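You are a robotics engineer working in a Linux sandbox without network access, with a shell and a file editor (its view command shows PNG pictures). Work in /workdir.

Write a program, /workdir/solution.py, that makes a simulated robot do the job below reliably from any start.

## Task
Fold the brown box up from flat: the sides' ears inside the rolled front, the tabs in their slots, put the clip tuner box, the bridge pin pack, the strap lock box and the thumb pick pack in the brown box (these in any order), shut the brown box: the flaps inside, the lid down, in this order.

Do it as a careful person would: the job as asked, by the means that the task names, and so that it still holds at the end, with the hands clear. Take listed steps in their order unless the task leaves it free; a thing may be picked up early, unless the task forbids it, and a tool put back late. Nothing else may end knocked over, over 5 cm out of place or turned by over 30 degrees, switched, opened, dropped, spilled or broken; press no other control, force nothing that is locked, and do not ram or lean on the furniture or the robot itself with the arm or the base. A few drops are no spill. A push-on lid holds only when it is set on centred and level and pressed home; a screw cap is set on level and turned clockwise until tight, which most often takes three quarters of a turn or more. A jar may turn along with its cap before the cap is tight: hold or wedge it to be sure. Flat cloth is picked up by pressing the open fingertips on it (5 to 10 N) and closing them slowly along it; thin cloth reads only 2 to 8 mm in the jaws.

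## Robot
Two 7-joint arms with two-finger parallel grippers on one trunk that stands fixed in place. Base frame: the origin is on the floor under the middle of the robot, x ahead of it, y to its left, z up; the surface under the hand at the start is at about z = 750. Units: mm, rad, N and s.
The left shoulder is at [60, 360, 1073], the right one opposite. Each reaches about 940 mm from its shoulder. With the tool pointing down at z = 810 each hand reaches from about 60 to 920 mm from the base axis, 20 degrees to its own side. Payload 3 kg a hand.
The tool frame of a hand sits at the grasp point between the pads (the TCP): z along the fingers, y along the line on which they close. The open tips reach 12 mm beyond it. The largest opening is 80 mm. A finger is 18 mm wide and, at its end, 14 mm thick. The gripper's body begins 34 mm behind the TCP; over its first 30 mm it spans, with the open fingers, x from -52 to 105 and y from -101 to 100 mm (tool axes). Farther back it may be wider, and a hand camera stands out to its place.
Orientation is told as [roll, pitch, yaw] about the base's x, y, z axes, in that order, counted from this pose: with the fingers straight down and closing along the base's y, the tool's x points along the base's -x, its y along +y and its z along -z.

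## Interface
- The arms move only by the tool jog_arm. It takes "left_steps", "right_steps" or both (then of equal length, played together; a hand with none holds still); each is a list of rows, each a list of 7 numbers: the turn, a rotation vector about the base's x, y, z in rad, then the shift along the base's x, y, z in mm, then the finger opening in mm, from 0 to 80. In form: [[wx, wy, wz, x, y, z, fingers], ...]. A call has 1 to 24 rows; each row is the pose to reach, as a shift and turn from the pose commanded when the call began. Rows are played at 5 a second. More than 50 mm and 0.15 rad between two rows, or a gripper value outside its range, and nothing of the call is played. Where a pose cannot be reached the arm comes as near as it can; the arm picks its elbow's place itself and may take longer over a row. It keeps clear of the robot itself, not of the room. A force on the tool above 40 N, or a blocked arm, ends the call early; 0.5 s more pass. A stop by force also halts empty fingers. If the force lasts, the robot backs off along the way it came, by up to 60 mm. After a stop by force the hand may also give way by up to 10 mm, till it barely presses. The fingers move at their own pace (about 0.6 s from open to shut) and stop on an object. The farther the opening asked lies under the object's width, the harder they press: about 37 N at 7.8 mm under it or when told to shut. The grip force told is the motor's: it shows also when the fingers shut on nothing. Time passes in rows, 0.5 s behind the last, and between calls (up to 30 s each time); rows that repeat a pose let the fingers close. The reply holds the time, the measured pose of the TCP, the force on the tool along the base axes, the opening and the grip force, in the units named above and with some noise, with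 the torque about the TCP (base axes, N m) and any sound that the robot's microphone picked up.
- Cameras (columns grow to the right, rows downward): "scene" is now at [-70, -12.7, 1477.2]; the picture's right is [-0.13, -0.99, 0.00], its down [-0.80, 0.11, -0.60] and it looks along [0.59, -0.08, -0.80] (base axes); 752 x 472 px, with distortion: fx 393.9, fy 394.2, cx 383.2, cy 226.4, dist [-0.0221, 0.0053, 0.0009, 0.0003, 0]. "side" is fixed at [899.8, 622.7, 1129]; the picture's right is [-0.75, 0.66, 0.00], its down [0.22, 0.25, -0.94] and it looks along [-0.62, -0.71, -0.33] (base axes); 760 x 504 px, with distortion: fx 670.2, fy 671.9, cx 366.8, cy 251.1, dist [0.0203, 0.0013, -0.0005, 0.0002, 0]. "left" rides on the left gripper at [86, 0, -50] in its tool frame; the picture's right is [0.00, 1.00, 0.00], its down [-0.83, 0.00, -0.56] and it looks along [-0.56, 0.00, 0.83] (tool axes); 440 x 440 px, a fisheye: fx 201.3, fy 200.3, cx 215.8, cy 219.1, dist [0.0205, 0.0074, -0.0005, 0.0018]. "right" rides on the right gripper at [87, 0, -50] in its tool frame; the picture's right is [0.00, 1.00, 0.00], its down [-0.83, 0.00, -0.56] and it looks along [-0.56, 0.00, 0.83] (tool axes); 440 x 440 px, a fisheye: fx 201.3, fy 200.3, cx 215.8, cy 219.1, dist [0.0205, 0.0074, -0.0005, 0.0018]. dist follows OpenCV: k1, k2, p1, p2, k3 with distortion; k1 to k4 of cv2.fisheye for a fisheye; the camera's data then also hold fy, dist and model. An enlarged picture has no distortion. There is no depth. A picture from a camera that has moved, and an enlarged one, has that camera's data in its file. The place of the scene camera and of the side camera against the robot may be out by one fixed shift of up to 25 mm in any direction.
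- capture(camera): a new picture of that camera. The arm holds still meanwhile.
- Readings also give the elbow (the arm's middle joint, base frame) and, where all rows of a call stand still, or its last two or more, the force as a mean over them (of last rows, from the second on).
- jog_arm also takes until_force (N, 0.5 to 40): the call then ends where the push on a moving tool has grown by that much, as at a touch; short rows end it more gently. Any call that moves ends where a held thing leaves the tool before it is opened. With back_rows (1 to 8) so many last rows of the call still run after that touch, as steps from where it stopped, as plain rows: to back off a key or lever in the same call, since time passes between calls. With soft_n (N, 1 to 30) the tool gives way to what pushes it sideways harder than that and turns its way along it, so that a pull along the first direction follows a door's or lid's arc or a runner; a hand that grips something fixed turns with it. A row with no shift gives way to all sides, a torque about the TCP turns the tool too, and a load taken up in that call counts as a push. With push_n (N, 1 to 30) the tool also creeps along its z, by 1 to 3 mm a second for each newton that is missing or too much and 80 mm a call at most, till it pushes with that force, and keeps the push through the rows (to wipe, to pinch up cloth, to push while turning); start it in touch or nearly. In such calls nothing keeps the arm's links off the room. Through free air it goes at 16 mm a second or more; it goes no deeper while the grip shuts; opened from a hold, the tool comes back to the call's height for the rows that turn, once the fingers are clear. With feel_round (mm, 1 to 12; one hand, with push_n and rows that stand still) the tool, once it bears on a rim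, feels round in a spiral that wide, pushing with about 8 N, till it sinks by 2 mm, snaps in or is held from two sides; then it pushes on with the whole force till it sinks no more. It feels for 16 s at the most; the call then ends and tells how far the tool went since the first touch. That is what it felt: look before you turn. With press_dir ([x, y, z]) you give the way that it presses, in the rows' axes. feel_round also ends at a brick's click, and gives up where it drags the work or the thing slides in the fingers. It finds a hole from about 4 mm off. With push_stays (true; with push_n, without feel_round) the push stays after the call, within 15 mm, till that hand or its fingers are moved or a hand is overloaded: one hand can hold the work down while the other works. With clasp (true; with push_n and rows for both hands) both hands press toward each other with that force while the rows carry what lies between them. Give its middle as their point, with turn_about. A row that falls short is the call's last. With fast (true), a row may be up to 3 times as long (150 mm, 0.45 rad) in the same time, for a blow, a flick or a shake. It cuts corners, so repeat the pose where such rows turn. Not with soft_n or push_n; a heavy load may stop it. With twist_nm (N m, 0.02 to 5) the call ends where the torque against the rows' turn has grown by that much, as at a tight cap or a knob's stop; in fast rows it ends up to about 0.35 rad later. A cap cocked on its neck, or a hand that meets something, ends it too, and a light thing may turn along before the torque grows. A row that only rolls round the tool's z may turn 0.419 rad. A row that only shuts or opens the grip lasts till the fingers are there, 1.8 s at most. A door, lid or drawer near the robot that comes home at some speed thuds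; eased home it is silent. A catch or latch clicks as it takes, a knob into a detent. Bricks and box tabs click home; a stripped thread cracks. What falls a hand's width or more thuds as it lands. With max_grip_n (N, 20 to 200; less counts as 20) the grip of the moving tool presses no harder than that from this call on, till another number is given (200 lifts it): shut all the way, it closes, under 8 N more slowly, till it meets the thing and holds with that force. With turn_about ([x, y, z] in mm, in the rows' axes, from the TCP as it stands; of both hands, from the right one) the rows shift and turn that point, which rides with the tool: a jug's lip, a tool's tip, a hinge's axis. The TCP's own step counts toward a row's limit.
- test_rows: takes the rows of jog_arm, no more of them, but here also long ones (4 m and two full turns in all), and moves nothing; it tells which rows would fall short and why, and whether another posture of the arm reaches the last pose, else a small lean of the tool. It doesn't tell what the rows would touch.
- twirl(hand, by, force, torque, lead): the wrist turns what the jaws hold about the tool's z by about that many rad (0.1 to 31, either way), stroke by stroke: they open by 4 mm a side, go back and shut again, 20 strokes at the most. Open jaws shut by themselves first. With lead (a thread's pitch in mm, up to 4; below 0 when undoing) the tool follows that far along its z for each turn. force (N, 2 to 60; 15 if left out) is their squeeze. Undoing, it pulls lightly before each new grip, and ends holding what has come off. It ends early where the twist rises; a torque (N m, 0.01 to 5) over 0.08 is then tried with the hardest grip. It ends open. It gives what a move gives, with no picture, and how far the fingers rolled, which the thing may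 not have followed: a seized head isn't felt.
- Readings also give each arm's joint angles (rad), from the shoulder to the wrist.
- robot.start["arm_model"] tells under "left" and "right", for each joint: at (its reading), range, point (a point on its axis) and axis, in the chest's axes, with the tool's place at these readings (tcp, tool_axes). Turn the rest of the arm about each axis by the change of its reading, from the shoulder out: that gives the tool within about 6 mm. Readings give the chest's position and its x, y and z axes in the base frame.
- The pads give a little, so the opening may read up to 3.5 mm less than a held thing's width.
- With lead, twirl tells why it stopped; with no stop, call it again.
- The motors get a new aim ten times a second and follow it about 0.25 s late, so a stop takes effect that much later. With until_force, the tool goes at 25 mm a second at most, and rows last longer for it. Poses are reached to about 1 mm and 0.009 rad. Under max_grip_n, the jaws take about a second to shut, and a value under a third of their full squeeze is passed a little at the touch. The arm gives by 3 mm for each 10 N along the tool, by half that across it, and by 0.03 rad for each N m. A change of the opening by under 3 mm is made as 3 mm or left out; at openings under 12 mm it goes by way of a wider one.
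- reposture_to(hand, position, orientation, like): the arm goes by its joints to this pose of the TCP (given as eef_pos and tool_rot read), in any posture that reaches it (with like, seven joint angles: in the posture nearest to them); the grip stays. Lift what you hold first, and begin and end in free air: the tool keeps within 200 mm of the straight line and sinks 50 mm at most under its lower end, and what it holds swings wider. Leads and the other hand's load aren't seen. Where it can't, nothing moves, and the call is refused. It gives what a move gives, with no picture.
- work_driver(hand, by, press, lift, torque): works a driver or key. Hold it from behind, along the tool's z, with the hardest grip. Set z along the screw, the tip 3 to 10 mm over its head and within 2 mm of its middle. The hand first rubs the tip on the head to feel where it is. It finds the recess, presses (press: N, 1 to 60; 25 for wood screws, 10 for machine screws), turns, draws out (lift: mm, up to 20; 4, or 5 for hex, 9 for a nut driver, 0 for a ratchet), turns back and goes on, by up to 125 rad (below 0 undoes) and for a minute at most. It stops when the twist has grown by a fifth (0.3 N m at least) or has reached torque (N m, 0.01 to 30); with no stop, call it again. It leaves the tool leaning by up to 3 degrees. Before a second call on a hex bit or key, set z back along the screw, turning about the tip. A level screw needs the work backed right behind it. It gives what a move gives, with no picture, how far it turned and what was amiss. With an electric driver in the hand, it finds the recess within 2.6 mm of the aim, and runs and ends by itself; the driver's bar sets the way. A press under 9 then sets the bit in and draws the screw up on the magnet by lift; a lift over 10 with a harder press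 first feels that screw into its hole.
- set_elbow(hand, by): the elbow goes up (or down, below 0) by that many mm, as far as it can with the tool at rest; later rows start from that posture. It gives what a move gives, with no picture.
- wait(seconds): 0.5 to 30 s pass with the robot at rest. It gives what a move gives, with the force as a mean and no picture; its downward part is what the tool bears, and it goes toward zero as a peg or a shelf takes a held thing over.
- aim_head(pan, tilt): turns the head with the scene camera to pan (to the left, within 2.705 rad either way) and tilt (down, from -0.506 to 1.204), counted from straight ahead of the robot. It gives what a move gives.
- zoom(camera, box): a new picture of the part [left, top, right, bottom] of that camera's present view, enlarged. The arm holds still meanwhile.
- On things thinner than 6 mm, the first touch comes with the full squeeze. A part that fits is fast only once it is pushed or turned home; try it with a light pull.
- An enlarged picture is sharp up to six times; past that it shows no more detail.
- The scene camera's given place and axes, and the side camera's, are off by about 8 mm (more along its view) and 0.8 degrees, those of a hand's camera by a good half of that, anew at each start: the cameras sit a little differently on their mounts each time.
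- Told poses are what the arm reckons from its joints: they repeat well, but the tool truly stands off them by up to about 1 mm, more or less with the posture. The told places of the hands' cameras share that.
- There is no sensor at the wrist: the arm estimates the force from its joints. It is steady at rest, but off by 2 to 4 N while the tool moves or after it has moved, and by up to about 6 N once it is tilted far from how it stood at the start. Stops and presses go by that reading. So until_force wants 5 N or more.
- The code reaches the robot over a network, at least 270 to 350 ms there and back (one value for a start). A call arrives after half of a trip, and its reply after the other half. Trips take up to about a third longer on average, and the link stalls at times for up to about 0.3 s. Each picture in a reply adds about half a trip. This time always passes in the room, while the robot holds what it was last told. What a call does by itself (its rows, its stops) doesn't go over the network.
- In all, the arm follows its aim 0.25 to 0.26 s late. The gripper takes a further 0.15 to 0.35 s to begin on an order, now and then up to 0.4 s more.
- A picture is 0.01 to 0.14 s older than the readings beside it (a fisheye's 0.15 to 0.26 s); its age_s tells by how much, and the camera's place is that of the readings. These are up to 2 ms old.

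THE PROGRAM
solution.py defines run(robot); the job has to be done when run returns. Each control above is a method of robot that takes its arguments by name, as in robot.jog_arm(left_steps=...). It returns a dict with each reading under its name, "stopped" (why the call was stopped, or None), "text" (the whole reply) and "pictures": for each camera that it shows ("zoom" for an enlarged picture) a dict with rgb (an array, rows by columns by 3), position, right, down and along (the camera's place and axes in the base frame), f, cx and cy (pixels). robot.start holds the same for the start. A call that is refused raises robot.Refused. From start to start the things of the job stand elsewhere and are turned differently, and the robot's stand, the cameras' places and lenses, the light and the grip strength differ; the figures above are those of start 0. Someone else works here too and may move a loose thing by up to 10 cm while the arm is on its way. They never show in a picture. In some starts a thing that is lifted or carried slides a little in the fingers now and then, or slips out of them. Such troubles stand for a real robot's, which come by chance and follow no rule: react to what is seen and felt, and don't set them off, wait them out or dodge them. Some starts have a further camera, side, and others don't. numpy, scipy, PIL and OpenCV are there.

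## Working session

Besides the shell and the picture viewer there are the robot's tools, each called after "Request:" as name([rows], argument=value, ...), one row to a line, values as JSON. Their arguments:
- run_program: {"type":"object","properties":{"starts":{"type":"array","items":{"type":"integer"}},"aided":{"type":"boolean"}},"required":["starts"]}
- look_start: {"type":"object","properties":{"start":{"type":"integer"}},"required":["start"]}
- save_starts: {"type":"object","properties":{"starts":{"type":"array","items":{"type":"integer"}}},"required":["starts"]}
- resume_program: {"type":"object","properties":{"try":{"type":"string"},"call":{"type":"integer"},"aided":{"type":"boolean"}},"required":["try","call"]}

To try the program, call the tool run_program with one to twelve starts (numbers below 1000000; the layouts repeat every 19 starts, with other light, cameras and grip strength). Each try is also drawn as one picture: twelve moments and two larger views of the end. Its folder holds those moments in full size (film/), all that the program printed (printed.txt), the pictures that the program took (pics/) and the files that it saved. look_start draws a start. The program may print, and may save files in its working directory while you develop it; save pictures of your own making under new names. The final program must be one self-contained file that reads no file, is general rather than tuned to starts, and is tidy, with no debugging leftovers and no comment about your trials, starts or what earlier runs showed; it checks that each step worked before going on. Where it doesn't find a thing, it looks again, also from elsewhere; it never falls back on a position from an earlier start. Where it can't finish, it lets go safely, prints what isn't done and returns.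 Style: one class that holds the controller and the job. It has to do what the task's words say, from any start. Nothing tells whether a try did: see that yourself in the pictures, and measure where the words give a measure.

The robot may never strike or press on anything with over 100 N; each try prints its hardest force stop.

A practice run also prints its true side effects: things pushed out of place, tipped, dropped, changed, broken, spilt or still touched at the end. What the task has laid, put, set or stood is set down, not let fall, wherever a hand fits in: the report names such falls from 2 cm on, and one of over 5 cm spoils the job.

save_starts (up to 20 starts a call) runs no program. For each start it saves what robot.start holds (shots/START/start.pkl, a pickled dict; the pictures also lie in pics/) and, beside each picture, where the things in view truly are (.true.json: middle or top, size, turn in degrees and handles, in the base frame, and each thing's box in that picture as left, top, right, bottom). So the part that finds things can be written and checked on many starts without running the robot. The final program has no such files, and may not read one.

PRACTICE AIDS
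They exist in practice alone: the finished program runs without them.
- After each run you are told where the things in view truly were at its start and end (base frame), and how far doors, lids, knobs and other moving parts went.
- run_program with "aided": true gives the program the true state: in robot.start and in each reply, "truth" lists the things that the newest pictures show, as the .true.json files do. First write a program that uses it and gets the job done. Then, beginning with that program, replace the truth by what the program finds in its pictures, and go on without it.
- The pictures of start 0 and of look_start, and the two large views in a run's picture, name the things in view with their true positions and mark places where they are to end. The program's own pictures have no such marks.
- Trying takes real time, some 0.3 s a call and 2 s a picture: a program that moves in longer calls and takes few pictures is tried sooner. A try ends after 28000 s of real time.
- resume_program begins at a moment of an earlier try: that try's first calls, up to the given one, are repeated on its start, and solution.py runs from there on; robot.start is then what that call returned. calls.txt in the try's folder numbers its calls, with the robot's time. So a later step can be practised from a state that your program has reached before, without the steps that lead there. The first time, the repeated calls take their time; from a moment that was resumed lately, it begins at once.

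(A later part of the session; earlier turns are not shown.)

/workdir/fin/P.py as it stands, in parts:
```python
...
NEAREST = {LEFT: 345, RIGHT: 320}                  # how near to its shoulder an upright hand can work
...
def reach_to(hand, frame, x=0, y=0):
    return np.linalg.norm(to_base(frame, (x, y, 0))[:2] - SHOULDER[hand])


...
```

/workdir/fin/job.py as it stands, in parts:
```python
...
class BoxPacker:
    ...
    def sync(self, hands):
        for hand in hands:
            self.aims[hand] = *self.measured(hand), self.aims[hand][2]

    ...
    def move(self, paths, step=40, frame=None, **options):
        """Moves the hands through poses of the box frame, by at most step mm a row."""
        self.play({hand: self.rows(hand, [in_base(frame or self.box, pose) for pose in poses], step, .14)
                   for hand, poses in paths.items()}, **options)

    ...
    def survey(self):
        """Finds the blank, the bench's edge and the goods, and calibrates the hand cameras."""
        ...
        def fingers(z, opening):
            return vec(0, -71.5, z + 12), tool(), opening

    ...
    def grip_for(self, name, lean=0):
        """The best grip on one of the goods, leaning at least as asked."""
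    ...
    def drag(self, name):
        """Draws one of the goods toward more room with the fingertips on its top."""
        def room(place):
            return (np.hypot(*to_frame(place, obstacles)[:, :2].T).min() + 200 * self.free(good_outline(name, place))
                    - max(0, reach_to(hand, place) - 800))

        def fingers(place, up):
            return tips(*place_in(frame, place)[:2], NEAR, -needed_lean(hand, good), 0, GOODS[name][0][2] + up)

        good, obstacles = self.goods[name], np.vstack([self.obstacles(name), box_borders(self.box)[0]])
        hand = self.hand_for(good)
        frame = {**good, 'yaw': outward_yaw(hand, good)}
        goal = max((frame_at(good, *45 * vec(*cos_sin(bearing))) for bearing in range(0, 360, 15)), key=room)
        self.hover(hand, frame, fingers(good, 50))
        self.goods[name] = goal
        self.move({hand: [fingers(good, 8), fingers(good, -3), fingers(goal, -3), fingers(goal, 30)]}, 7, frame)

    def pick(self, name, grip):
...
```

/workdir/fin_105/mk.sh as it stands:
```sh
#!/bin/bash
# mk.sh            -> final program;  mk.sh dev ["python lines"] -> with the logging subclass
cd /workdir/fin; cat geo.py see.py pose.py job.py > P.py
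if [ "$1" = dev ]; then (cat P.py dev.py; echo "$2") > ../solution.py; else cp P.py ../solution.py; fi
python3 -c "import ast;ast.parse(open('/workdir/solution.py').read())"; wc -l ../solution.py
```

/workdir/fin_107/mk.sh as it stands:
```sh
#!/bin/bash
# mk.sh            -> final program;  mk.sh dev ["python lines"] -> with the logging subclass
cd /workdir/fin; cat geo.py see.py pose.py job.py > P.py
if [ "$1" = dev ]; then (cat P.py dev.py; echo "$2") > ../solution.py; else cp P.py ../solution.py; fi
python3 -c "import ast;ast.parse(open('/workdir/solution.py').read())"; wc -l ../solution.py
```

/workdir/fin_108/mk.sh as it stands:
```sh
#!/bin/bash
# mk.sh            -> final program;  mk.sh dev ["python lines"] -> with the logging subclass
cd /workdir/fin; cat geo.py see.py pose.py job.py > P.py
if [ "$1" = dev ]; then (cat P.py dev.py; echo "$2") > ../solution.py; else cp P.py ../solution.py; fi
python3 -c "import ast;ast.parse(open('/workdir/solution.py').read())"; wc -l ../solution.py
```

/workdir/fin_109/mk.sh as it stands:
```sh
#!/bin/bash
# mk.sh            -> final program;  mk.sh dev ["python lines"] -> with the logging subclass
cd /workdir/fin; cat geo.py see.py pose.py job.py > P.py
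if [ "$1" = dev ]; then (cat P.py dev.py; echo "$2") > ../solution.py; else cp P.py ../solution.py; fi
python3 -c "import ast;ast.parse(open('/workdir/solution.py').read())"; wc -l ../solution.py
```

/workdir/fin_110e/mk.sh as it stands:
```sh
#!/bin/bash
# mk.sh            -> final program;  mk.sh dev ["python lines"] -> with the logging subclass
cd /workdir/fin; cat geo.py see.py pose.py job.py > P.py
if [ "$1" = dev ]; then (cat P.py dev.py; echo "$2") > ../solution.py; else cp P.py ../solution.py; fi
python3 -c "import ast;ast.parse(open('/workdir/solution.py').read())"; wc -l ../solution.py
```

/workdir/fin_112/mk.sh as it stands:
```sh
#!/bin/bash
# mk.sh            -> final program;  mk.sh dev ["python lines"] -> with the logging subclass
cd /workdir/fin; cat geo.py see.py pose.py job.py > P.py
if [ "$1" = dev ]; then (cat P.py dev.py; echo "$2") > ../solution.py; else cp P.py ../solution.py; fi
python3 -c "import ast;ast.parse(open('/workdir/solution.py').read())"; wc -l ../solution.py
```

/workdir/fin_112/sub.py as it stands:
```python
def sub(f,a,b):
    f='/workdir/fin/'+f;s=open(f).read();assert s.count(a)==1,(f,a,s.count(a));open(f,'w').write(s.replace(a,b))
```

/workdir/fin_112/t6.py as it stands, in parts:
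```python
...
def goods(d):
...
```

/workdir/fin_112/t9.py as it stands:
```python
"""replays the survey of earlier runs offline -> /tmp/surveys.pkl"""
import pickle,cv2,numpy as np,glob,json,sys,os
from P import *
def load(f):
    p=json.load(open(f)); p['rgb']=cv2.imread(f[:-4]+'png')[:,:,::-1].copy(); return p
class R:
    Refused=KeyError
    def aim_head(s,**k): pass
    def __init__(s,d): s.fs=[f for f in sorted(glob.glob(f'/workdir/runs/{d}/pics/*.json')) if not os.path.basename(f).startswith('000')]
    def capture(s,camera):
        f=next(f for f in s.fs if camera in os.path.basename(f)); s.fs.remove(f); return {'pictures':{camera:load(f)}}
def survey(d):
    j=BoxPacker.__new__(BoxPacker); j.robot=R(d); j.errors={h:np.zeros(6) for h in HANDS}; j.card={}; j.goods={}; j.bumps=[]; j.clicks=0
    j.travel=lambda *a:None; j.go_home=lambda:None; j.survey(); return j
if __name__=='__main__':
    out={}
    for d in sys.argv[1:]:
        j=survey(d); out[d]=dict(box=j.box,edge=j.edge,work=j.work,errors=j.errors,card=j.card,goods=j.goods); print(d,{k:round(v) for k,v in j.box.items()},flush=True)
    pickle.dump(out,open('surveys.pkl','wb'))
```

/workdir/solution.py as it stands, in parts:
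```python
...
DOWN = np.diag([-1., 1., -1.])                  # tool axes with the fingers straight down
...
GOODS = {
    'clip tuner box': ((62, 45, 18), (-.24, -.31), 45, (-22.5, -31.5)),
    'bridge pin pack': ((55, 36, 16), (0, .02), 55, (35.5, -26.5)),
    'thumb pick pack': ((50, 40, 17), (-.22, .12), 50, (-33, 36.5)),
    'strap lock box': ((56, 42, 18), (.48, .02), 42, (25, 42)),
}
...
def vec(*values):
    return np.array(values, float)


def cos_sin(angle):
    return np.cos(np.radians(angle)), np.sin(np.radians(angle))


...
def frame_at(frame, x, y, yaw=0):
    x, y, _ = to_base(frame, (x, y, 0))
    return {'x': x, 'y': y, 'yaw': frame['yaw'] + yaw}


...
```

```bash
cd /workdir/fin; python3 show.py 113 -p NONE | grep -v '^     l' | cut -c1-170 | head -70
```

```text
== 113_start206
 17.2 at(140,-4,9.8) err(0.4,-0.9,-0.2) q0.98 F4,2 
  edge 267.1 -44.9 work(483,-35) 4
MARK #11 survey
  park bpp from(55,393,56) to(-17,430,35) lean-8
  spot bpp True 130 0.83 at(55,396,148) err(0.5,1.3,2.5) 
 61.6 at(140,-4,9.7) moved(-0,0,-0.0) err(0.2,-0.9,-0.2) q0.97 F3,2 
  park tpp from(142,309,8) to(154,126,9) lean-16
  spot tpp True 130 0.80 at(144,310,100) err(-0.3,-0.2,0.5) 
  ! 94.0 go_home:846 left hand out of reach, approached as far as the arm can: row 3 (row 3: the arm is stretched; short by 19.0 mm and 0.07 rad)
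 98.8 at(140,-4,9.7) moved(0,0,0.0) err(0.3,-0.8,-0.2) q0.97 F4,2 
  contacts (71.3, 336) (80.8, -162)
  skim 0.8 0.1
 124.9 at(92,30,0.2) moved(2,3,0.2) err(0.3,-0.2,0.3) q0.98 F6,12  l-0.1/5N r-1.2/11N
  park ctb from(-24,-283,123) to(187,-209,90) lean0
  spot ctb True 130 0.84 at(-27,-284,123) err(-0.3,0.8,1.0) 
 155.9 at(92,29,0.2) moved(0,-0,-0.1) err(0.6,-0.3,0.3) q0.98 F4,2 
  skim 0.9
 175.1 at(94,-31,0.3) moved(2,1,0.2) err(0.8,-0.4,0.4) q0.98 F7,2  l-0.2/6N #75 bring the blank to the
  shot 1 end fr=-0 to=-0 in=0 li=0 fl=-0 fw=0 ffe=0 nw=0 nfe=-0 [-1.  0.  2.] 0.0
END 178.1 47
== 113_start225
 17.2 at(140,-3,9.5) err(-0.5,0.2,-0.2) q0.97 F2,4 
  edge 267.3 -44.7 work(483,-34) 4
MARK #11 survey
  park tpp from(143,310,8) to(-29,432,36) lean-16
  spot tpp True 130 0.81 at(148,308,98) err(2.5,-4.4,-1.0) 
 61.6 at(140,-3,9.5) moved(0,-0,-0.0) err(-0.4,-0.0,-0.2) q0.97 F4,3 
  contacts (71.3, 336) (80.8, -162)
  skim 1.2 0.3
 86.9 at(92,30,0.1) moved(2,3,0.1) err(-0.1,0.3,0.4) q0.90 F7,12  l-0.4/7N r-0.5/12N
  park ctb from(-26,-283,123) to(188,-217,90) lean0
  spot ctb True 130 0.85 at(-27,-281,121) err(0.3,2.9,-0.5) 
 118.2 at(92,30,0.1) moved(-0,-0,-0.0) err(-0.1,0.2,0.4) q0.92 F3,4 
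  skim 1.2
 138.3 at(95,-29,0.2) moved(3,2,0.1) err(-0.0,0.8,0.5) q0.94 F7,3  l-0.3/7N #60 bring the blank to the
  shot 1 end fr=-0 to=0 in=0 li=0 fl=-0 fw=0 ffe=0 nw=0 nfe=0 [ 0. -1.  2.] 0.0
END 141.7 41
```

```bash
cd /workdir/fin; ./mk.sh dev "
def T(s):
    s.survey()
    for n in GOODS:
        g = s.goods[n]
        try: s.drag(n)
        except RuntimeError as e: s.log('TROUBLE', str(e))
        goal = s.goods[n]; s.go_home(); s.look({}); t = s.T[n]['centre']
        s.log('drag', n, needed_lean(s.hand_for(g), g), np.array([g['x'], g['y'], goal['x'], goal['y'], *t]), s.T[n]['yaw'], float(g['yaw']))
Dev.run = T"
```

```text
1803 ../solution.py
```

Request:
run_program(starts=[206,226], aided=true)

```text
start 206: the program ran to its end; ended at 78 s after 40 calls; force stops 1, the hardest at 40 N; side effects: none; picture: runs/114_start206/film.png
truly, at the start (base frame, mm): brown box middle [571.0, -3.0, 751.0], turned -35.0 degrees; clip tuner box middle [318.0, -154.0, 759.0], turned -103.0 degrees; brown box inside top [572.0, -2.0, 753.0], turned -35.0 degrees; bridge pin pack middle [843.0, 287.0, 758.0], turned 110.0 degrees; strap lock box middle [451.0, -298.0, 759.0], turned -110.0 degrees; thumb pick pack middle [867.0, 167.0, 758.0], turned -116.0 degrees; brown box left lid wing middle [636.0, 234.0, 751.0], turned to 0.0 degrees (shut 90.0, open 0.0); brown box lid middle [703.0, 183.0, 751.0], turned to 0.0 degrees (shut 90.0, open 0.0); brown box left back ear middle [561.0, 146.0, 751.0], turned to 0.0 degrees (shut 90.0, open 0.0); brown box back wall middle [638.0, 92.0, 751.0], turned to -0.0 degrees (shut 90.0, open 0.0); brown box lid flap middle [764.0, 270.0, 751.0], turned to 0.0 degrees (shut 90.0, open 0.0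); brown box right lid wing middle [773.0, 137.0, 751.0], turned to 0.0 degrees (shut 90.0, open 0.0); brown box right back ear middle [715.0, 37.0, 751.0], turned to 0.0 degrees (shut 90.0, open 0.0); brown box left side middle [494.0, 51.0, 751.0], turned to -0.0 degrees (shut 90.0, open 0.0); brown box right front ear middle [580.0, -154.0, 751.0], turned to -0.0 degrees (shut 90.0, open 0.0); brown box inner wall middle [471.0, -145.0, 751.0], turned to 0.0 degrees (shut 90.0, open 0.0)
truly, at the end (base frame, mm): brown box middle [570.0, -3.0, 752.0], turned -35.0 degrees; clip tuner box middle [319.0, -155.0, 759.0], turned -102.0 degrees; brown box inside top [571.0, -2.0, 753.0], turned -35.0 degrees; bridge pin pack middle [903.0, 226.0, 758.0], turned 114.0 degrees; strap lock box middle [410.0, -283.0, 759.0], turned -110.0 degrees; thumb pick pack middle [850.0, 183.0, 758.0], turned -113.0 degrees; brown box inner wall middle [471.0, -145.0, 752.0], turned to 0.0 degrees (shut 90.0, open 0.0); brown box right lid wing middle [772.0, 139.0, 751.0], turned to 0.0 degrees (shut 90.0, open 0.0); brown box wall top middle [487.0, -122.0, 751.0], turned to 0.0 degrees (shut 90.0, open 0.0); brown box front wall middle [503.0, -99.0, 751.0], turned to 0.0 degrees (shut 90.0, open 0.0); brown box right back ear middle [714.0, 38.0, 752.0], turned to 0.0 degrees (shut 90.0, open 0.0); brown box lid middle [701.0, 184.0, 751.0], turned to 0.0 degrees (shut 90.0, open 0.0); brown box back wall middle [637.0, 93.0, 752.0], turned to -0.0 degrees (shut 90.0, open 0.0); brown box right front ear middle [580.0, -153.0, 752.0], turned to 0.0 degrees (shut 90.0, open 0.0); brown box left front ear middle [426.0, -46.0, 752.0], turned to 0.0 degrees (shut 90.0, open 0.0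); brown box lid flap middle [762.0, 272.0, 751.0], turned to 0.0 degrees (shut 90.0, open 0.0)
truly, parts that move: brown box left lid wing turns from 90 (shut) to 0 (open) degrees: 0 at the start, 0 to 0 on the way, 0 at the end; brown box lid turns from 90 (shut) to 0 (open) degrees: 0 at the start, 0 to 0 on the way, 0 at the end; brown box left back ear turns from 90 (shut) to 0 (open) degrees: 0 at the start, 0 to 0 on the way, 0 at the end; brown box back wall turns from 90 (shut) to 0 (open) degrees: -0 at the start, -0 to -0 on the way, -0 at the end; brown box lid flap turns from 90 (shut) to 0 (open) degrees: 0 at the start, 0 to 0 on the way, 0 at the end; brown box right lid wing turns from 90 (shut) to 0 (open) degrees: 0 at the start, 0 to 0 on the way, 0 at the end; brown box right back ear turns from 90 (shut) to 0 (open) degrees: 0 at the start, 0 to 0 on the way, 0 at the end; brown box left side turns from 90 (shut) to 0 (open) degrees: -0 at the start, -0 to -0 on the way, -0 at the end

start 226: the program ran to its end; ended at 77 s after 36 calls; force stops 1, the hardest at 40 N; side effects: none; picture: runs/114_start226/film.png
truly, at the start (base frame, mm): brown box middle [345.0, 21.0, 751.0], turned -21.0 degrees; clip tuner box middle [332.0, -248.0, 759.0], turned 35.0 degrees; brown box inside top [346.0, 23.0, 753.0], turned -21.0 degrees; bridge pin pack middle [295.0, 448.0, 758.0], turned -106.0 degrees; strap lock box middle [445.0, -291.0, 759.0], turned -102.0 degrees; thumb pick pack middle [387.0, 395.0, 758.0], turned -130.0 degrees; microfibre cloth middle [637.0, -202.0, 753.0], its own corners [[502.0, -90.0, 753.0], [523.0, -328.0, 754.0], [764.0, -309.0, 753.0], [743.0, -71.0, 753.0]], 100% lying open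; cross screwdriver middle [545.0, 320.0, 765.0], turned -97.0 degrees; largest hex key middle [627.0, 330.0, 765.0], turned to -0.0 degrees (shut 0.0, open 180.0); second hex key middle [633.0, 336.0, 765.0], turned to -0.0 degrees (shut 0.0, open 180.0); third hex key middle [638.0, 342.0, 765.0], turned to -0.0 degrees (shut 0.0, open 180.0); brown box lid flap middle [463.0, 335.0, 751.0], turned to 0.0 degrees (shut 90.0, open 0.0); smallest hex key middle [641.0, 347.0, 765.0], turned to -0.0 degrees (shut 0.0, open 180.0); folding hex key set middle [635.0, 330.0, 761.0], turned -78.0 degrees; brown box right lid wing middle [505.0, 208.0, 751.0], turned to -0.0 degrees (shut 90.0, open 0.0); brown box lid middle [425.0, 235.0, 751.0], turned to -0.0 degrees (shut 90.0, open 0.0)
truly, at the end (base frame, mm): brown box middle [345.0, 21.0, 751.0], turned -21.0 degrees; clip tuner box middle [314.0, -288.0, 759.0], turned 35.0 degrees; brown box inside top [346.0, 23.0, 753.0], turned -21.0 degrees; bridge pin pack middle [291.0, 451.0, 758.0], turned -106.0 degrees; strap lock box middle [483.0, -267.0, 759.0], turned -102.0 degrees; thumb pick pack middle [375.0, 412.0, 758.0], turned -132.0 degrees; brown box right front ear middle [391.0, -122.0, 751.0], turned to 0.0 degrees (shut 90.0, open 0.0); brown box lid flap middle [463.0, 335.0, 751.0], turned to 0.0 degrees (shut 90.0, open 0.0); brown box inner wall middle [284.0, -141.0, 751.0], turned to -0.0 degrees (shut 90.0, open 0.0); brown box wall top middle [294.0, -115.0, 751.0], turned to -0.0 degrees (shut 90.0, open 0.0); brown box front wall middle [304.0, -88.0, 751.0], turned to -0.0 degrees (shut 90.0, open 0.0); brown box left lid wing middle [348.0, 268.0, 751.0], turned to 0.0 degrees (shut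 90.0, open 0.0); cross screwdriver middle [545.0, 320.0, 765.0], turned -97.0 degrees; brown box right side middle [433.0, -12.0, 751.0], turned to 0.0 degrees (shut 90.0, open 0.0); brown box lid middle [425.0, 235.0, 751.0], turned to -0.0 degrees (shut 90.0, open 0.0); brown box left front ear middle [216.0, -56.0, 752.0], turned to -0.0 degrees (shut 90.0, open 0.0)
truly, parts that move: largest hex key turns from 0 (shut) to 180 (open) degrees: -0 at the start, -0 to -0 on the way, -0 at the end; second hex key turns from 0 (shut) to 180 (open) degrees: -0 at the start, -0 to -0 on the way, -0 at the end; third hex key turns from 0 (shut) to 180 (open) degrees: -0 at the start, -0 to -0 on the way, -0 at the end; brown box lid flap turns from 90 (shut) to 0 (open) degrees: 0 at the start, 0 to 0 on the way, 0 at the end; smallest hex key turns from 0 (shut) to 180 (open) degrees: -0 at the start, -0 to -0 on the way, -0 at the end; brown box right lid wing turns from 90 (shut) to 0 (open) degrees: -0 at the start, -0 to -0 on the way, -0 at the end; brown box lid turns from 90 (shut) to 0 (open) degrees: -0 at the start, -0 to -0 on the way, -0 at the end; brown box right front ear turns from 90 (shut) to 0 (open) degrees: 0 at the start, 0 to 0 on the way, 0 at the end
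```

```bash
cd /workdir/fin; python3 show.py 114 -p NONE | grep -v '^     l' | cut -c1-170 | head -70
```

```text
== 114_start206
 17.5 at(141,-4,10.0) err(0.2,-0.8,-0.1) q0.98 F3,2 
  edge 264.3 -45.1 work(482,-34) 4
MARK #11 survey
  ! 29.7 drag:1432 stopped in row 9 (right hand): the force on the tool passed its limit at 40 N (the reading
TROUBLE stopped in row 9 (right hand): the force on the tool passed its limit at 40 N (the readings are from after the stop); the commanded pose is now the measured one
 34.5 at(141,-3,10.0) moved(-0,0,0.0) err(-0.1,-0.4,-0.1) q0.97 F3,2 
drag clip tuner box 0 [ 319.6 -154.   274.7 -156.4  319.  -155.   759. ] -102.0 78.0
 48.9 at(141,-3,9.9) moved(0,-0,-0.1) err(-0.1,-0.5,-0.2) q0.97 F2,2 
drag bridge pin pack -8 [842.  285.8 846.7 241.1 903.  226.  758. ] 114.0 111.0
 63.2 at(140,-3,10.3) moved(-1,-1,0.3) err(0.1,-0.5,0.2) q0.96 F2,2 
drag thumb pick pack -16 [865.2 166.9 831.8 197.  850.  183.  758. ] -113.0 63.0
 75.8 at(140,-3,10.3) moved(-0,0,0.0) err(0.0,-0.5,0.2) q0.97 F3,1 
drag strap lock box 0 [ 451.6 -298.   409.6 -281.9  410.  -283.   759. ] -110.0 69.0
  shot 1 end fr=0 to=0 in=0 ba=-0 li=0 fl=0 fw=0 ffe=0 fbe=0 nfe=0 [-0.  0.  2.] 0.0
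END 75.8 14
== 114_start226
 21.3 at(131,22,-20.2) err(1.1,1.2,0.6) q0.94 F4,2 
  edge 215.4 -0.1 work(375,-46) 4
MARK #11 survey
 39.5 at(131,22,-20.3) moved(-0,0,-0.0) err(1.0,1.3,0.6) q0.95 F3,2 
drag clip tuner box 8 [ 333.  -246.4  313.6 -287.   314.  -288.   759. ] 35.0 34.5
  ! 46.6 drag:1432 stopped in row 12 (left hand): the force on the tool passed its limit at 40 N (the reading
TROUBLE stopped in row 12 (left hand): the force on the tool passed its limit at 40 N (the readings are from after the stop); the commanded pose is now the measured one
 50.7 at(131,22,-20.2) moved(0,0,0.0) err(1.0,1.5,0.6) q0.95 F10,2 
drag bridge pin pack 28 [296.5 448.1 258.2 471.6 291.  451.  758. ] -106.0 73.5
 63.0 at(131,22,-20.4) moved(0,-0,-0.1) err(1.1,1.4,0.5) q0.98 F3,2 
drag thumb pick pack 4 [388.  394.6 361.6 431.  375.  412.  758. ] -132.0 51.0
 74.4 at(131,22,-20.3) moved(-0,-0,0.1) err(1.0,1.3,0.6) q0.96 F3,2 
drag strap lock box 0 [ 447.  -288.4  484.7 -263.9  483.  -267.   759. ] -102.0 78.0
  shot 1 end fr=-0 to=-0 in=-0 li=-0 fl=0 fs=0 ffe=0 nw=0 nfe=-0 [-1. -1.  1.] -1.0
END 74.4 14
```

```bash
cd /workdir/fin; grep -h -A1 '  ! ' /workdir/runs/114_*/log.txt | cut -c1-220; grep -n "push_n" ../*.py ../fin_10*/job.py 2>/dev/null | head -3
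```

```text
  ! 29.7 drag:1432 stopped in row 9 (right hand): the force on the tool passed its limit at 40 N (the reading
     l[ 73 208 192] w79.9 F[-2  0 -1] q[-0.4  1.3  1.4  1.3 -1.2  1.5 -1.5] r[-120 -267   31] w8.6 F[1 0 2] q[-0.8 -0.9  1.9  2.7  1.6  0.8 -1. ]
--
  ! 46.6 drag:1432 stopped in row 12 (left hand): the force on the tool passed its limit at 40 N (the reading
     l[-201  388   31] w8.8 F[-2  3  9] q[-1.9  0.7  1.2  2.8 -1.   1.   0.7] r[ 154 -280  192] w80.0 F[1 0 1] q[-0.8 -0.9  1.1  2.8  0.9  1.  -1.7]
```

View /workdir/runs/114_start206/film.png

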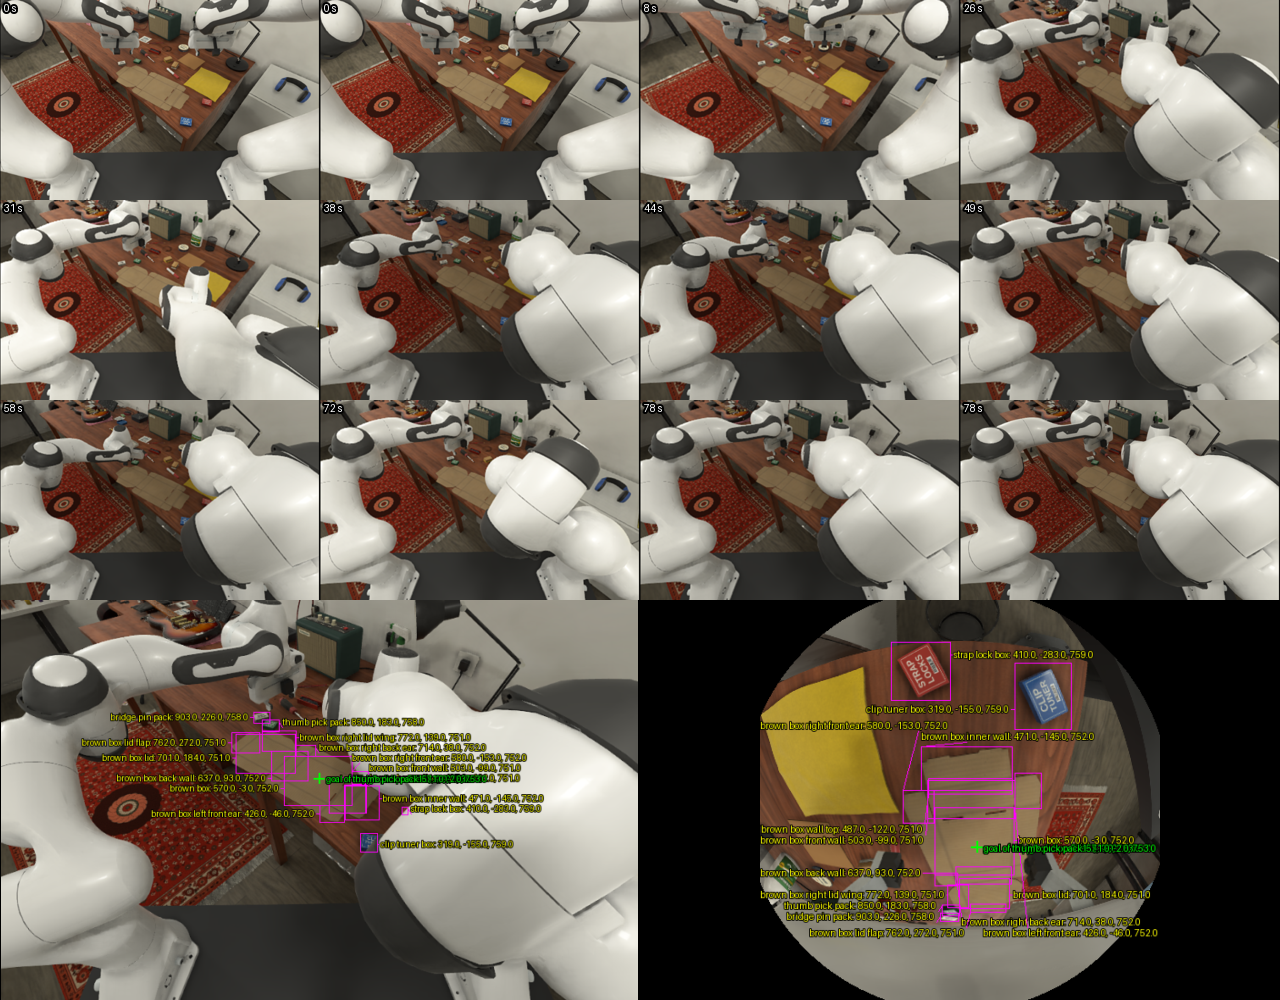

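```bash
cd /workdir/fin; cat > e14.py <<'E'
from sub import sub
sub('job.py', """                    - max(0, reach_to(hand, place) - 800))
""", """                    - max(0, reach_to(hand, place) - 800, NEAREST[hand] + 20 - reach_to(hand, place)))
""")
sub('job.py', """        self.move({hand: [fingers(good, 8), fingers(good, -3), fingers(goal, -3), fingers(goal, 30)]}, 7, frame)
""", """        self.move({hand: [fingers(good, 10), fingers(good, 2)]}, 10, frame)
        self.move({hand: [fingers(good, 0)] * 6 + [fingers(goal, 0)]}, 5, frame, push_n=10)
        self.sync([hand])
        self.move({hand: [fingers(goal, 30)]}, 15, frame)
""")
E
python3 e14.py; ./mk.sh dev "
def T(s):
    s.survey()
    for n in GOODS:
        s.spot(n, s.views); g = s.goods[n]
        try: s.drag(n)
        except RuntimeError as e: s.log('TROUBLE', str(e))
        goal = s.goods[n]; s.go_home(); s.look({}); t = s.T[n]['centre']
        s.log('drag', n, needed_lean(s.hand_for(g), g), np.array([g['x'], g['y'], goal['x'], goal['y'], *t]), s.T[n]['yaw'], float(g['yaw']))
Dev.run = T"
```

```text
1806 ../solution.py
```

Request:
run_program(starts=[206,226], aided=true)

```text
start 206: the program ran to its end; ended at 85 s after 46 calls; force stops 2, the hardest at 40 N; side effects: none; picture: runs/115_start206/film.png
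truly, at the start (base frame, mm): brown box middle [571.0, -3.0, 751.0], turned -35.0 degrees; clip tuner box middle [318.0, -154.0, 759.0], turned -103.0 degrees; brown box inside top [572.0, -2.0, 753.0], turned -35.0 degrees; bridge pin pack middle [843.0, 287.0, 758.0], turned 110.0 degrees; strap lock box middle [451.0, -298.0, 759.0], turned -110.0 degrees; thumb pick pack middle [867.0, 167.0, 758.0], turned -116.0 degrees; brown box left lid wing middle [636.0, 234.0, 751.0], turned to 0.0 degrees (shut 90.0, open 0.0); brown box lid middle [703.0, 183.0, 751.0], turned to 0.0 degrees (shut 90.0, open 0.0); brown box left back ear middle [561.0, 146.0, 751.0], turned to 0.0 degrees (shut 90.0, open 0.0); brown box back wall middle [638.0, 92.0, 751.0], turned to -0.0 degrees (shut 90.0, open 0.0); brown box lid flap middle [764.0, 270.0, 751.0], turned to 0.0 degrees (shut 90.0, open 0.0); brown box right lid wing middle [773.0, 137.0, 751.0], turned to 0.0 degrees (shut 90.0, open 0.0); brown box right back ear middle [715.0, 37.0, 751.0], turned to 0.0 degrees (shut 90.0, open 0.0); brown box left side middle [494.0, 51.0, 751.0], turned to -0.0 degrees (shut 90.0, open 0.0); brown box right front ear middle [580.0, -154.0, 751.0], turned to -0.0 degrees (shut 90.0, open 0.0); brown box inner wall middle [471.0, -145.0, 751.0], turned to 0.0 degrees (shut 90.0, open 0.0)
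truly, at the end (base frame, mm): brown box middle [567.0, -3.0, 751.0], turned -33.0 degrees; clip tuner box middle [318.0, -154.0, 759.0], turned -102.0 degrees; brown box inside top [568.0, -1.0, 753.0], turned -33.0 degrees; bridge pin pack middle [846.0, 283.0, 758.0], turned 110.0 degrees; strap lock box middle [410.0, -283.0, 759.0], turned -110.0 degrees; thumb pick pack middle [840.0, 192.0, 758.0], turned -114.0 degrees; brown box inner wall middle [472.0, -148.0, 752.0], turned to -0.0 degrees (shut 90.0, open 0.0); brown box right lid wing middle [763.0, 146.0, 751.0], turned to 0.0 degrees (shut 90.0, open 0.0); brown box wall top middle [488.0, -124.0, 752.0], turned to -0.0 degrees (shut 90.0, open 0.0); brown box front wall middle [503.0, -100.0, 752.0], turned to 0.0 degrees (shut 90.0, open 0.0); brown box right back ear middle [709.0, 44.0, 752.0], turned to 0.0 degrees (shut 90.0, open 0.0); brown box lid middle [691.0, 189.0, 751.0], turned to -0.0 degrees (shut 90.0, open 0.0); brown box back wall middle [630.0, 95.0, 751.0], turned to 0.0 degrees (shut 90.0, open 0.0); brown box left front ear middle [424.0, -50.0, 752.0], turned to 0.0 degrees (shut 90.0, open 0.0); brown box right front ear middle [582.0, -152.0, 752.0], turned to 0.0 degrees (shut 90.0, open 0.0); brown box lid flap middle [749.0, 278.0, 751.0], turned to 0.0 degrees (shut 90.0, open 0.0)
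truly, parts that move: brown box left lid wing turns from 90 (shut) to 0 (open) degrees: 0 at the start, 0 to 0 on the way, 0 at the end; brown box lid turns from 90 (shut) to 0 (open) degrees: 0 at the start, 0 to 0 on the way, -0 at the end; brown box left back ear turns from 90 (shut) to 0 (open) degrees: 0 at the start, 0 to 0 on the way, 0 at the end; brown box back wall turns from 90 (shut) to 0 (open) degrees: -0 at the start, -0 to -0 on the way, 0 at the end; brown box lid flap turns from 90 (shut) to 0 (open) degrees: 0 at the start, 0 to 0 on the way, 0 at the end; brown box right lid wing turns from 90 (shut) to 0 (open) degrees: 0 at the start, 0 to 0 on the way, 0 at the end; brown box right back ear turns from 90 (shut) to 0 (open) degrees: 0 at the start, 0 to 0 on the way, 0 at the end; brown box left side turns from 90 (shut) to 0 (open) degrees: -0 at the start, -0 to -0 on the way, -0 at the end

start 226: the program ran to its end; ended at 87 s after 43 calls; force stops 1, the hardest at 40 N; side effects: none; picture: runs/115_start226/film.png
truly, at the start (base frame, mm): brown box middle [345.0, 21.0, 751.0], turned -21.0 degrees; clip tuner box middle [332.0, -248.0, 759.0], turned 35.0 degrees; brown box inside top [346.0, 23.0, 753.0], turned -21.0 degrees; bridge pin pack middle [295.0, 448.0, 758.0], turned -106.0 degrees; strap lock box middle [445.0, -291.0, 759.0], turned -102.0 degrees; thumb pick pack middle [387.0, 395.0, 758.0], turned -130.0 degrees; microfibre cloth middle [637.0, -202.0, 753.0], its own corners [[502.0, -90.0, 753.0], [523.0, -328.0, 754.0], [764.0, -309.0, 753.0], [743.0, -71.0, 753.0]], 100% lying open; cross screwdriver middle [545.0, 320.0, 765.0], turned -97.0 degrees; largest hex key middle [627.0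, 330.0, 765.0], turned to -0.0 degrees (shut 0.0, open 180.0); second hex key middle [633.0, 336.0, 765.0], turned to -0.0 degrees (shut 0.0, open 180.0); third hex key middle [638.0, 342.0, 765.0], turned to -0.0 degrees (shut 0.0, open 180.0); brown box lid flap middle [463.0, 335.0, 751.0], turned to 0.0 degrees (shut 90.0, open 0.0); smallest hex key middle [641.0, 347.0, 765.0], turned to -0.0 degrees (shut 0.0, open 180.0); folding hex key set middle [635.0, 330.0, 761.0], turned -78.0 degrees; brown box right lid wing middle [505.0, 208.0, 751.0], turned to -0.0 degrees (shut 90.0, open 0.0); brown box lid middle [425.0, 235.0, 751.0], turned to -0.0 degrees (shut 90.0, open 0.0)
truly, at the end (base frame, mm): brown box middle [345.0, 21.0, 751.0], turned -21.0 degrees; clip tuner box middle [374.0, -234.0, 759.0], turned 35.0 degrees; brown box inside top [346.0, 23.0, 753.0], turned -21.0 degrees; bridge pin pack middle [276.0, 460.0, 758.0], turned -106.0 degrees; strap lock box middle [485.0, -280.0, 759.0], turned -101.0 degrees; thumb pick pack middle [382.0, 402.0, 758.0], turned -131.0 degrees; brown box right front ear middle [391.0, -122.0, 751.0], turned to 0.0 degrees (shut 90.0, open 0.0); brown box lid flap middle [463.0, 335.0, 751.0], turned to 0.0 degrees (shut 90.0, open 0.0); brown box inner wall middle [284.0, -141.0, 751.0], turned to -0.0 degrees (shut 90.0, open 0.0); brown box wall top middle [294.0, -115.0, 751.0], turned to -0.0 degrees (shut 90.0, open 0.0); brown box front wall middle [304.0, -88.0, 751.0], turned to -0.0 degrees (shut 90.0, open 0.0); brown box left lid wing middle [348.0, 268.0, 751.0], turned to 0.0 degrees (shut 90.0, open 0.0); cross screwdriver middle [545.0, 320.0, 765.0], turned -97.0 degrees; brown box right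 side middle [433.0, -12.0, 751.0], turned to 0.0 degrees (shut 90.0, open 0.0); brown box lid middle [425.0, 235.0, 751.0], turned to -0.0 degrees (shut 90.0, open 0.0); brown box left front ear middle [216.0, -56.0, 752.0], turned to -0.0 degrees (shut 90.0, open 0.0)
truly, parts that move: largest hex key turns from 0 (shut) to 180 (open) degrees: -0 at the start, -0 to -0 on the way, -0 at the end; second hex key turns from 0 (shut) to 180 (open) degrees: -0 at the start, -0 to -0 on the way, -0 at the end; third hex key turns from 0 (shut) to 180 (open) degrees: -0 at the start, -0 to -0 on the way, -0 at the end; brown box lid flap turns from 90 (shut) to 0 (open) degrees: 0 at the start, 0 to 0 on the way, 0 at the end; smallest hex key turns from 0 (shut) to 180 (open) degrees: -0 at the start, -0 to -0 on the way, -0 at the end; brown box right lid wing turns from 90 (shut) to 0 (open) degrees: -0 at the start, -0 to -0 on the way, -0 at the end; brown box lid turns from 90 (shut) to 0 (open) degrees: -0 at the start, -0 to -0 on the way, -0 at the end; brown box right front ear turns from 90 (shut) to 0 (open) degrees: 0 at the start, 0 to 0 on the way, 0 at the end
```

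```bash
cd /workdir/fin; python3 show.py 115 -p NONE | cut -c1-190 | head -70
```

```text
== 115_start206
 16.2 at(140,-4,9.8) err(0.2,-0.9,-0.2) q0.97 F4,2 
  edge 266.8 -44.9 work(483,-35) 4
MARK #11 survey
  ! 32.2 drag:1433 stopped in row 9 (right hand): the force on the tool passed its limit at 40 N (the reading
     l[ 72 205 192] w79.9 F[-2  0 -1] q[-0.4  1.3  1.4  1.3 -1.2  1.5 -1.5] r[-115 -270   31] w4.0 F[1 0 2] q[-0.8 -0.9  1.9  2.8  1.6  0.8 -1. ]
TROUBLE stopped in row 9 (right hand): the force on the tool passed its limit at 40 N (the readings are from after the stop); the commanded pose is now the measured one
 36.2 at(140,-4,9.7) moved(0,0,-0.0) err(0.3,-0.8,-0.2) q0.97 F4,2 
drag clip tuner box 0 [ 319.7 -154.2  344.2 -192.   318.  -154.   759. ] -102.0 78.0
  ! 45.5 drag:1433 stopped in row 9 (left hand): the force on the tool passed its limit at 40 N (the readings
     l[ 58 390  29] w0.0 F[-3 -1  1] q[-0.5  1.4  1.   1.1 -1.2  1.1  0.4] r[  39 -280  192] w79.9 F[ 0 -1  0] q[-1.  -0.8  1.3  2.6  0.9  1.  -1.4]
TROUBLE stopped in row 9 (left hand): the force on the tool passed its limit at 40 N (the readings are from after the stop); the commanded pose is now the measured one
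 50.6 at(140,-4,9.7) moved(0,-0,-0.0) err(0.3,-0.9,-0.2) q0.97 F4,1 
drag bridge pin pack -8 [842.1 285.7 846.8 241.  846.  283.  758. ] 110.0 111.0
 67.2 at(137,-3,12.0) moved(-4,-2,2.3) err(-0.4,-0.1,0.0) q0.97 F13,2 
drag thumb pick pack -16 [864.7 167.3 831.3 197.4 840.  192.  758. ] -114.0 63.0
 83.0 at(136,-3,11.9) moved(-0,-0,-0.0) err(-0.5,-0.3,0.0) q0.97 F3,8 
drag strap lock box 0 [ 452.2 -298.2  410.2 -282.1  410.  -283.   759. ] -110.0 69.0
  shot 1 end fr=0 to=-0 in=-0 ba=0 li=-0 fl=0 fw=0 ffe=0 fbe=0 nfe=0 [0. 0. 1.] 0.0
END 83.0 15
== 115_start226
 20.5 at(131,22,-20.2) err(1.1,1.1,0.6) q0.96 F3,2 
  edge 215.4 -0.1 work(375,-46) 4
MARK #11 survey
 42.2 at(131,22,-20.3) moved(-0,0,-0.1) err(1.1,1.3,0.5) q0.94 F2,11 
drag clip tuner box 8 [ 332.5 -246.1  374.9 -231.1  374.  -234.   759. ] 35.0 34.5
 57.5 at(131,22,-20.3) moved(0,0,-0.0) err(1.3,1.5,0.5) q0.93 F9,2 
drag bridge pin pack 28 [296.5 447.3 258.1 470.8 276.  460.  758. ] -106.0 73.5
  ! 65.9 drag:1433 stopped in row 11 (left hand): the force on the tool passed its limit at 40 N (the reading
     l[-103  370   30] w10.0 F[ 1  0 -1] q[-1.6  0.7  1.1  2.8 -1.4  0.6  0.9] r[ 154 -280  192] w80.0 F[ 0  1 -2] q[-0.8 -0.8  1.1  2.8  0.9  1.  -1.7]
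TROUBLE stopped in row 11 (left hand): the force on the tool passed its limit at 40 N (the readings are from after the stop); the commanded pose is now the measured one
 69.5 at(132,22,-20.3) moved(0,-0,0.0) err(1.7,1.3,0.6) q0.96 F3,2 
drag thumb pick pack 4 [387.5 393.8 361.  430.2 382.  402.  758. ] -131.0 51.0
 84.5 at(131,22,-20.3) moved(-1,0,0.0) err(1.2,1.3,0.6) q0.96 F3,12 
drag strap lock box 0 [ 446.5 -288.6  489.3 -274.7  485.  -280.   759. ] -101.0 78.0
  shot 1 end fr=-0 to=-0 in=-0 li=-0 fl=0 fs=0 ffe=0 nw=0 nfe=-0 [-1. -1.  1.] -1.0
END 84.5 16
```

```bash
cd /workdir/fin; cat > e15.py <<'E'
from sub import sub
sub('job.py', """        goal = max((frame_at(good, *45 * vec(*cos_sin(bearing))) for bearing in range(0, 360, 15)), key=room)
""", """        goal = max(({**frame_at(frame, x, y), 'yaw': good['yaw']} for x in (-45, 45) for y in (0, -12, 12)), key=room)
""")
sub('job.py', "Draws one of the goods toward more room with the fingertips on its top.", "Draws one of the goods toward or away from the robot, where there is more room, with the fingertips on its top.")
E
python3 e15.py; ./mk.sh; cat > t27.py <<'E'
from t9 import *
j=survey('115_start206'); j.aims={h:(vec(0,0,0),DOWN,0) for h in HANDS}
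j.travel=lambda *a,**k:None; j.move=lambda *a,**k:None; j.sync=lambda *a:None
for n in GOODS:
    g=dict(j.goods[n]); j.drag(n); print(n,np.round([g['x'],g['y'],j.goods[n]['x'],j.goods[n]['y']]), j.grip_for(n)['yaw'])
E
python3 t27.py; python3 -m pyflakes ../solution.py 2>/dev/null | head; awk 'length>132' ../solution.py | wc -l; tail -3 ../solution.py; cp -r /workdir/fin /workdir/fin_116
```

```text
1617 ../solution.py
clip tuner box [ 320. -154.  348. -117.] 78.0
bridge pin pack [842. 286. 888. 293.] 21.0
thumb pick pack [865. 167. 824. 189.] -27.0
strap lock box [ 452. -298.  406. -293.] 69.0
2

def run(robot):
    BoxPacker(robot).run()
```

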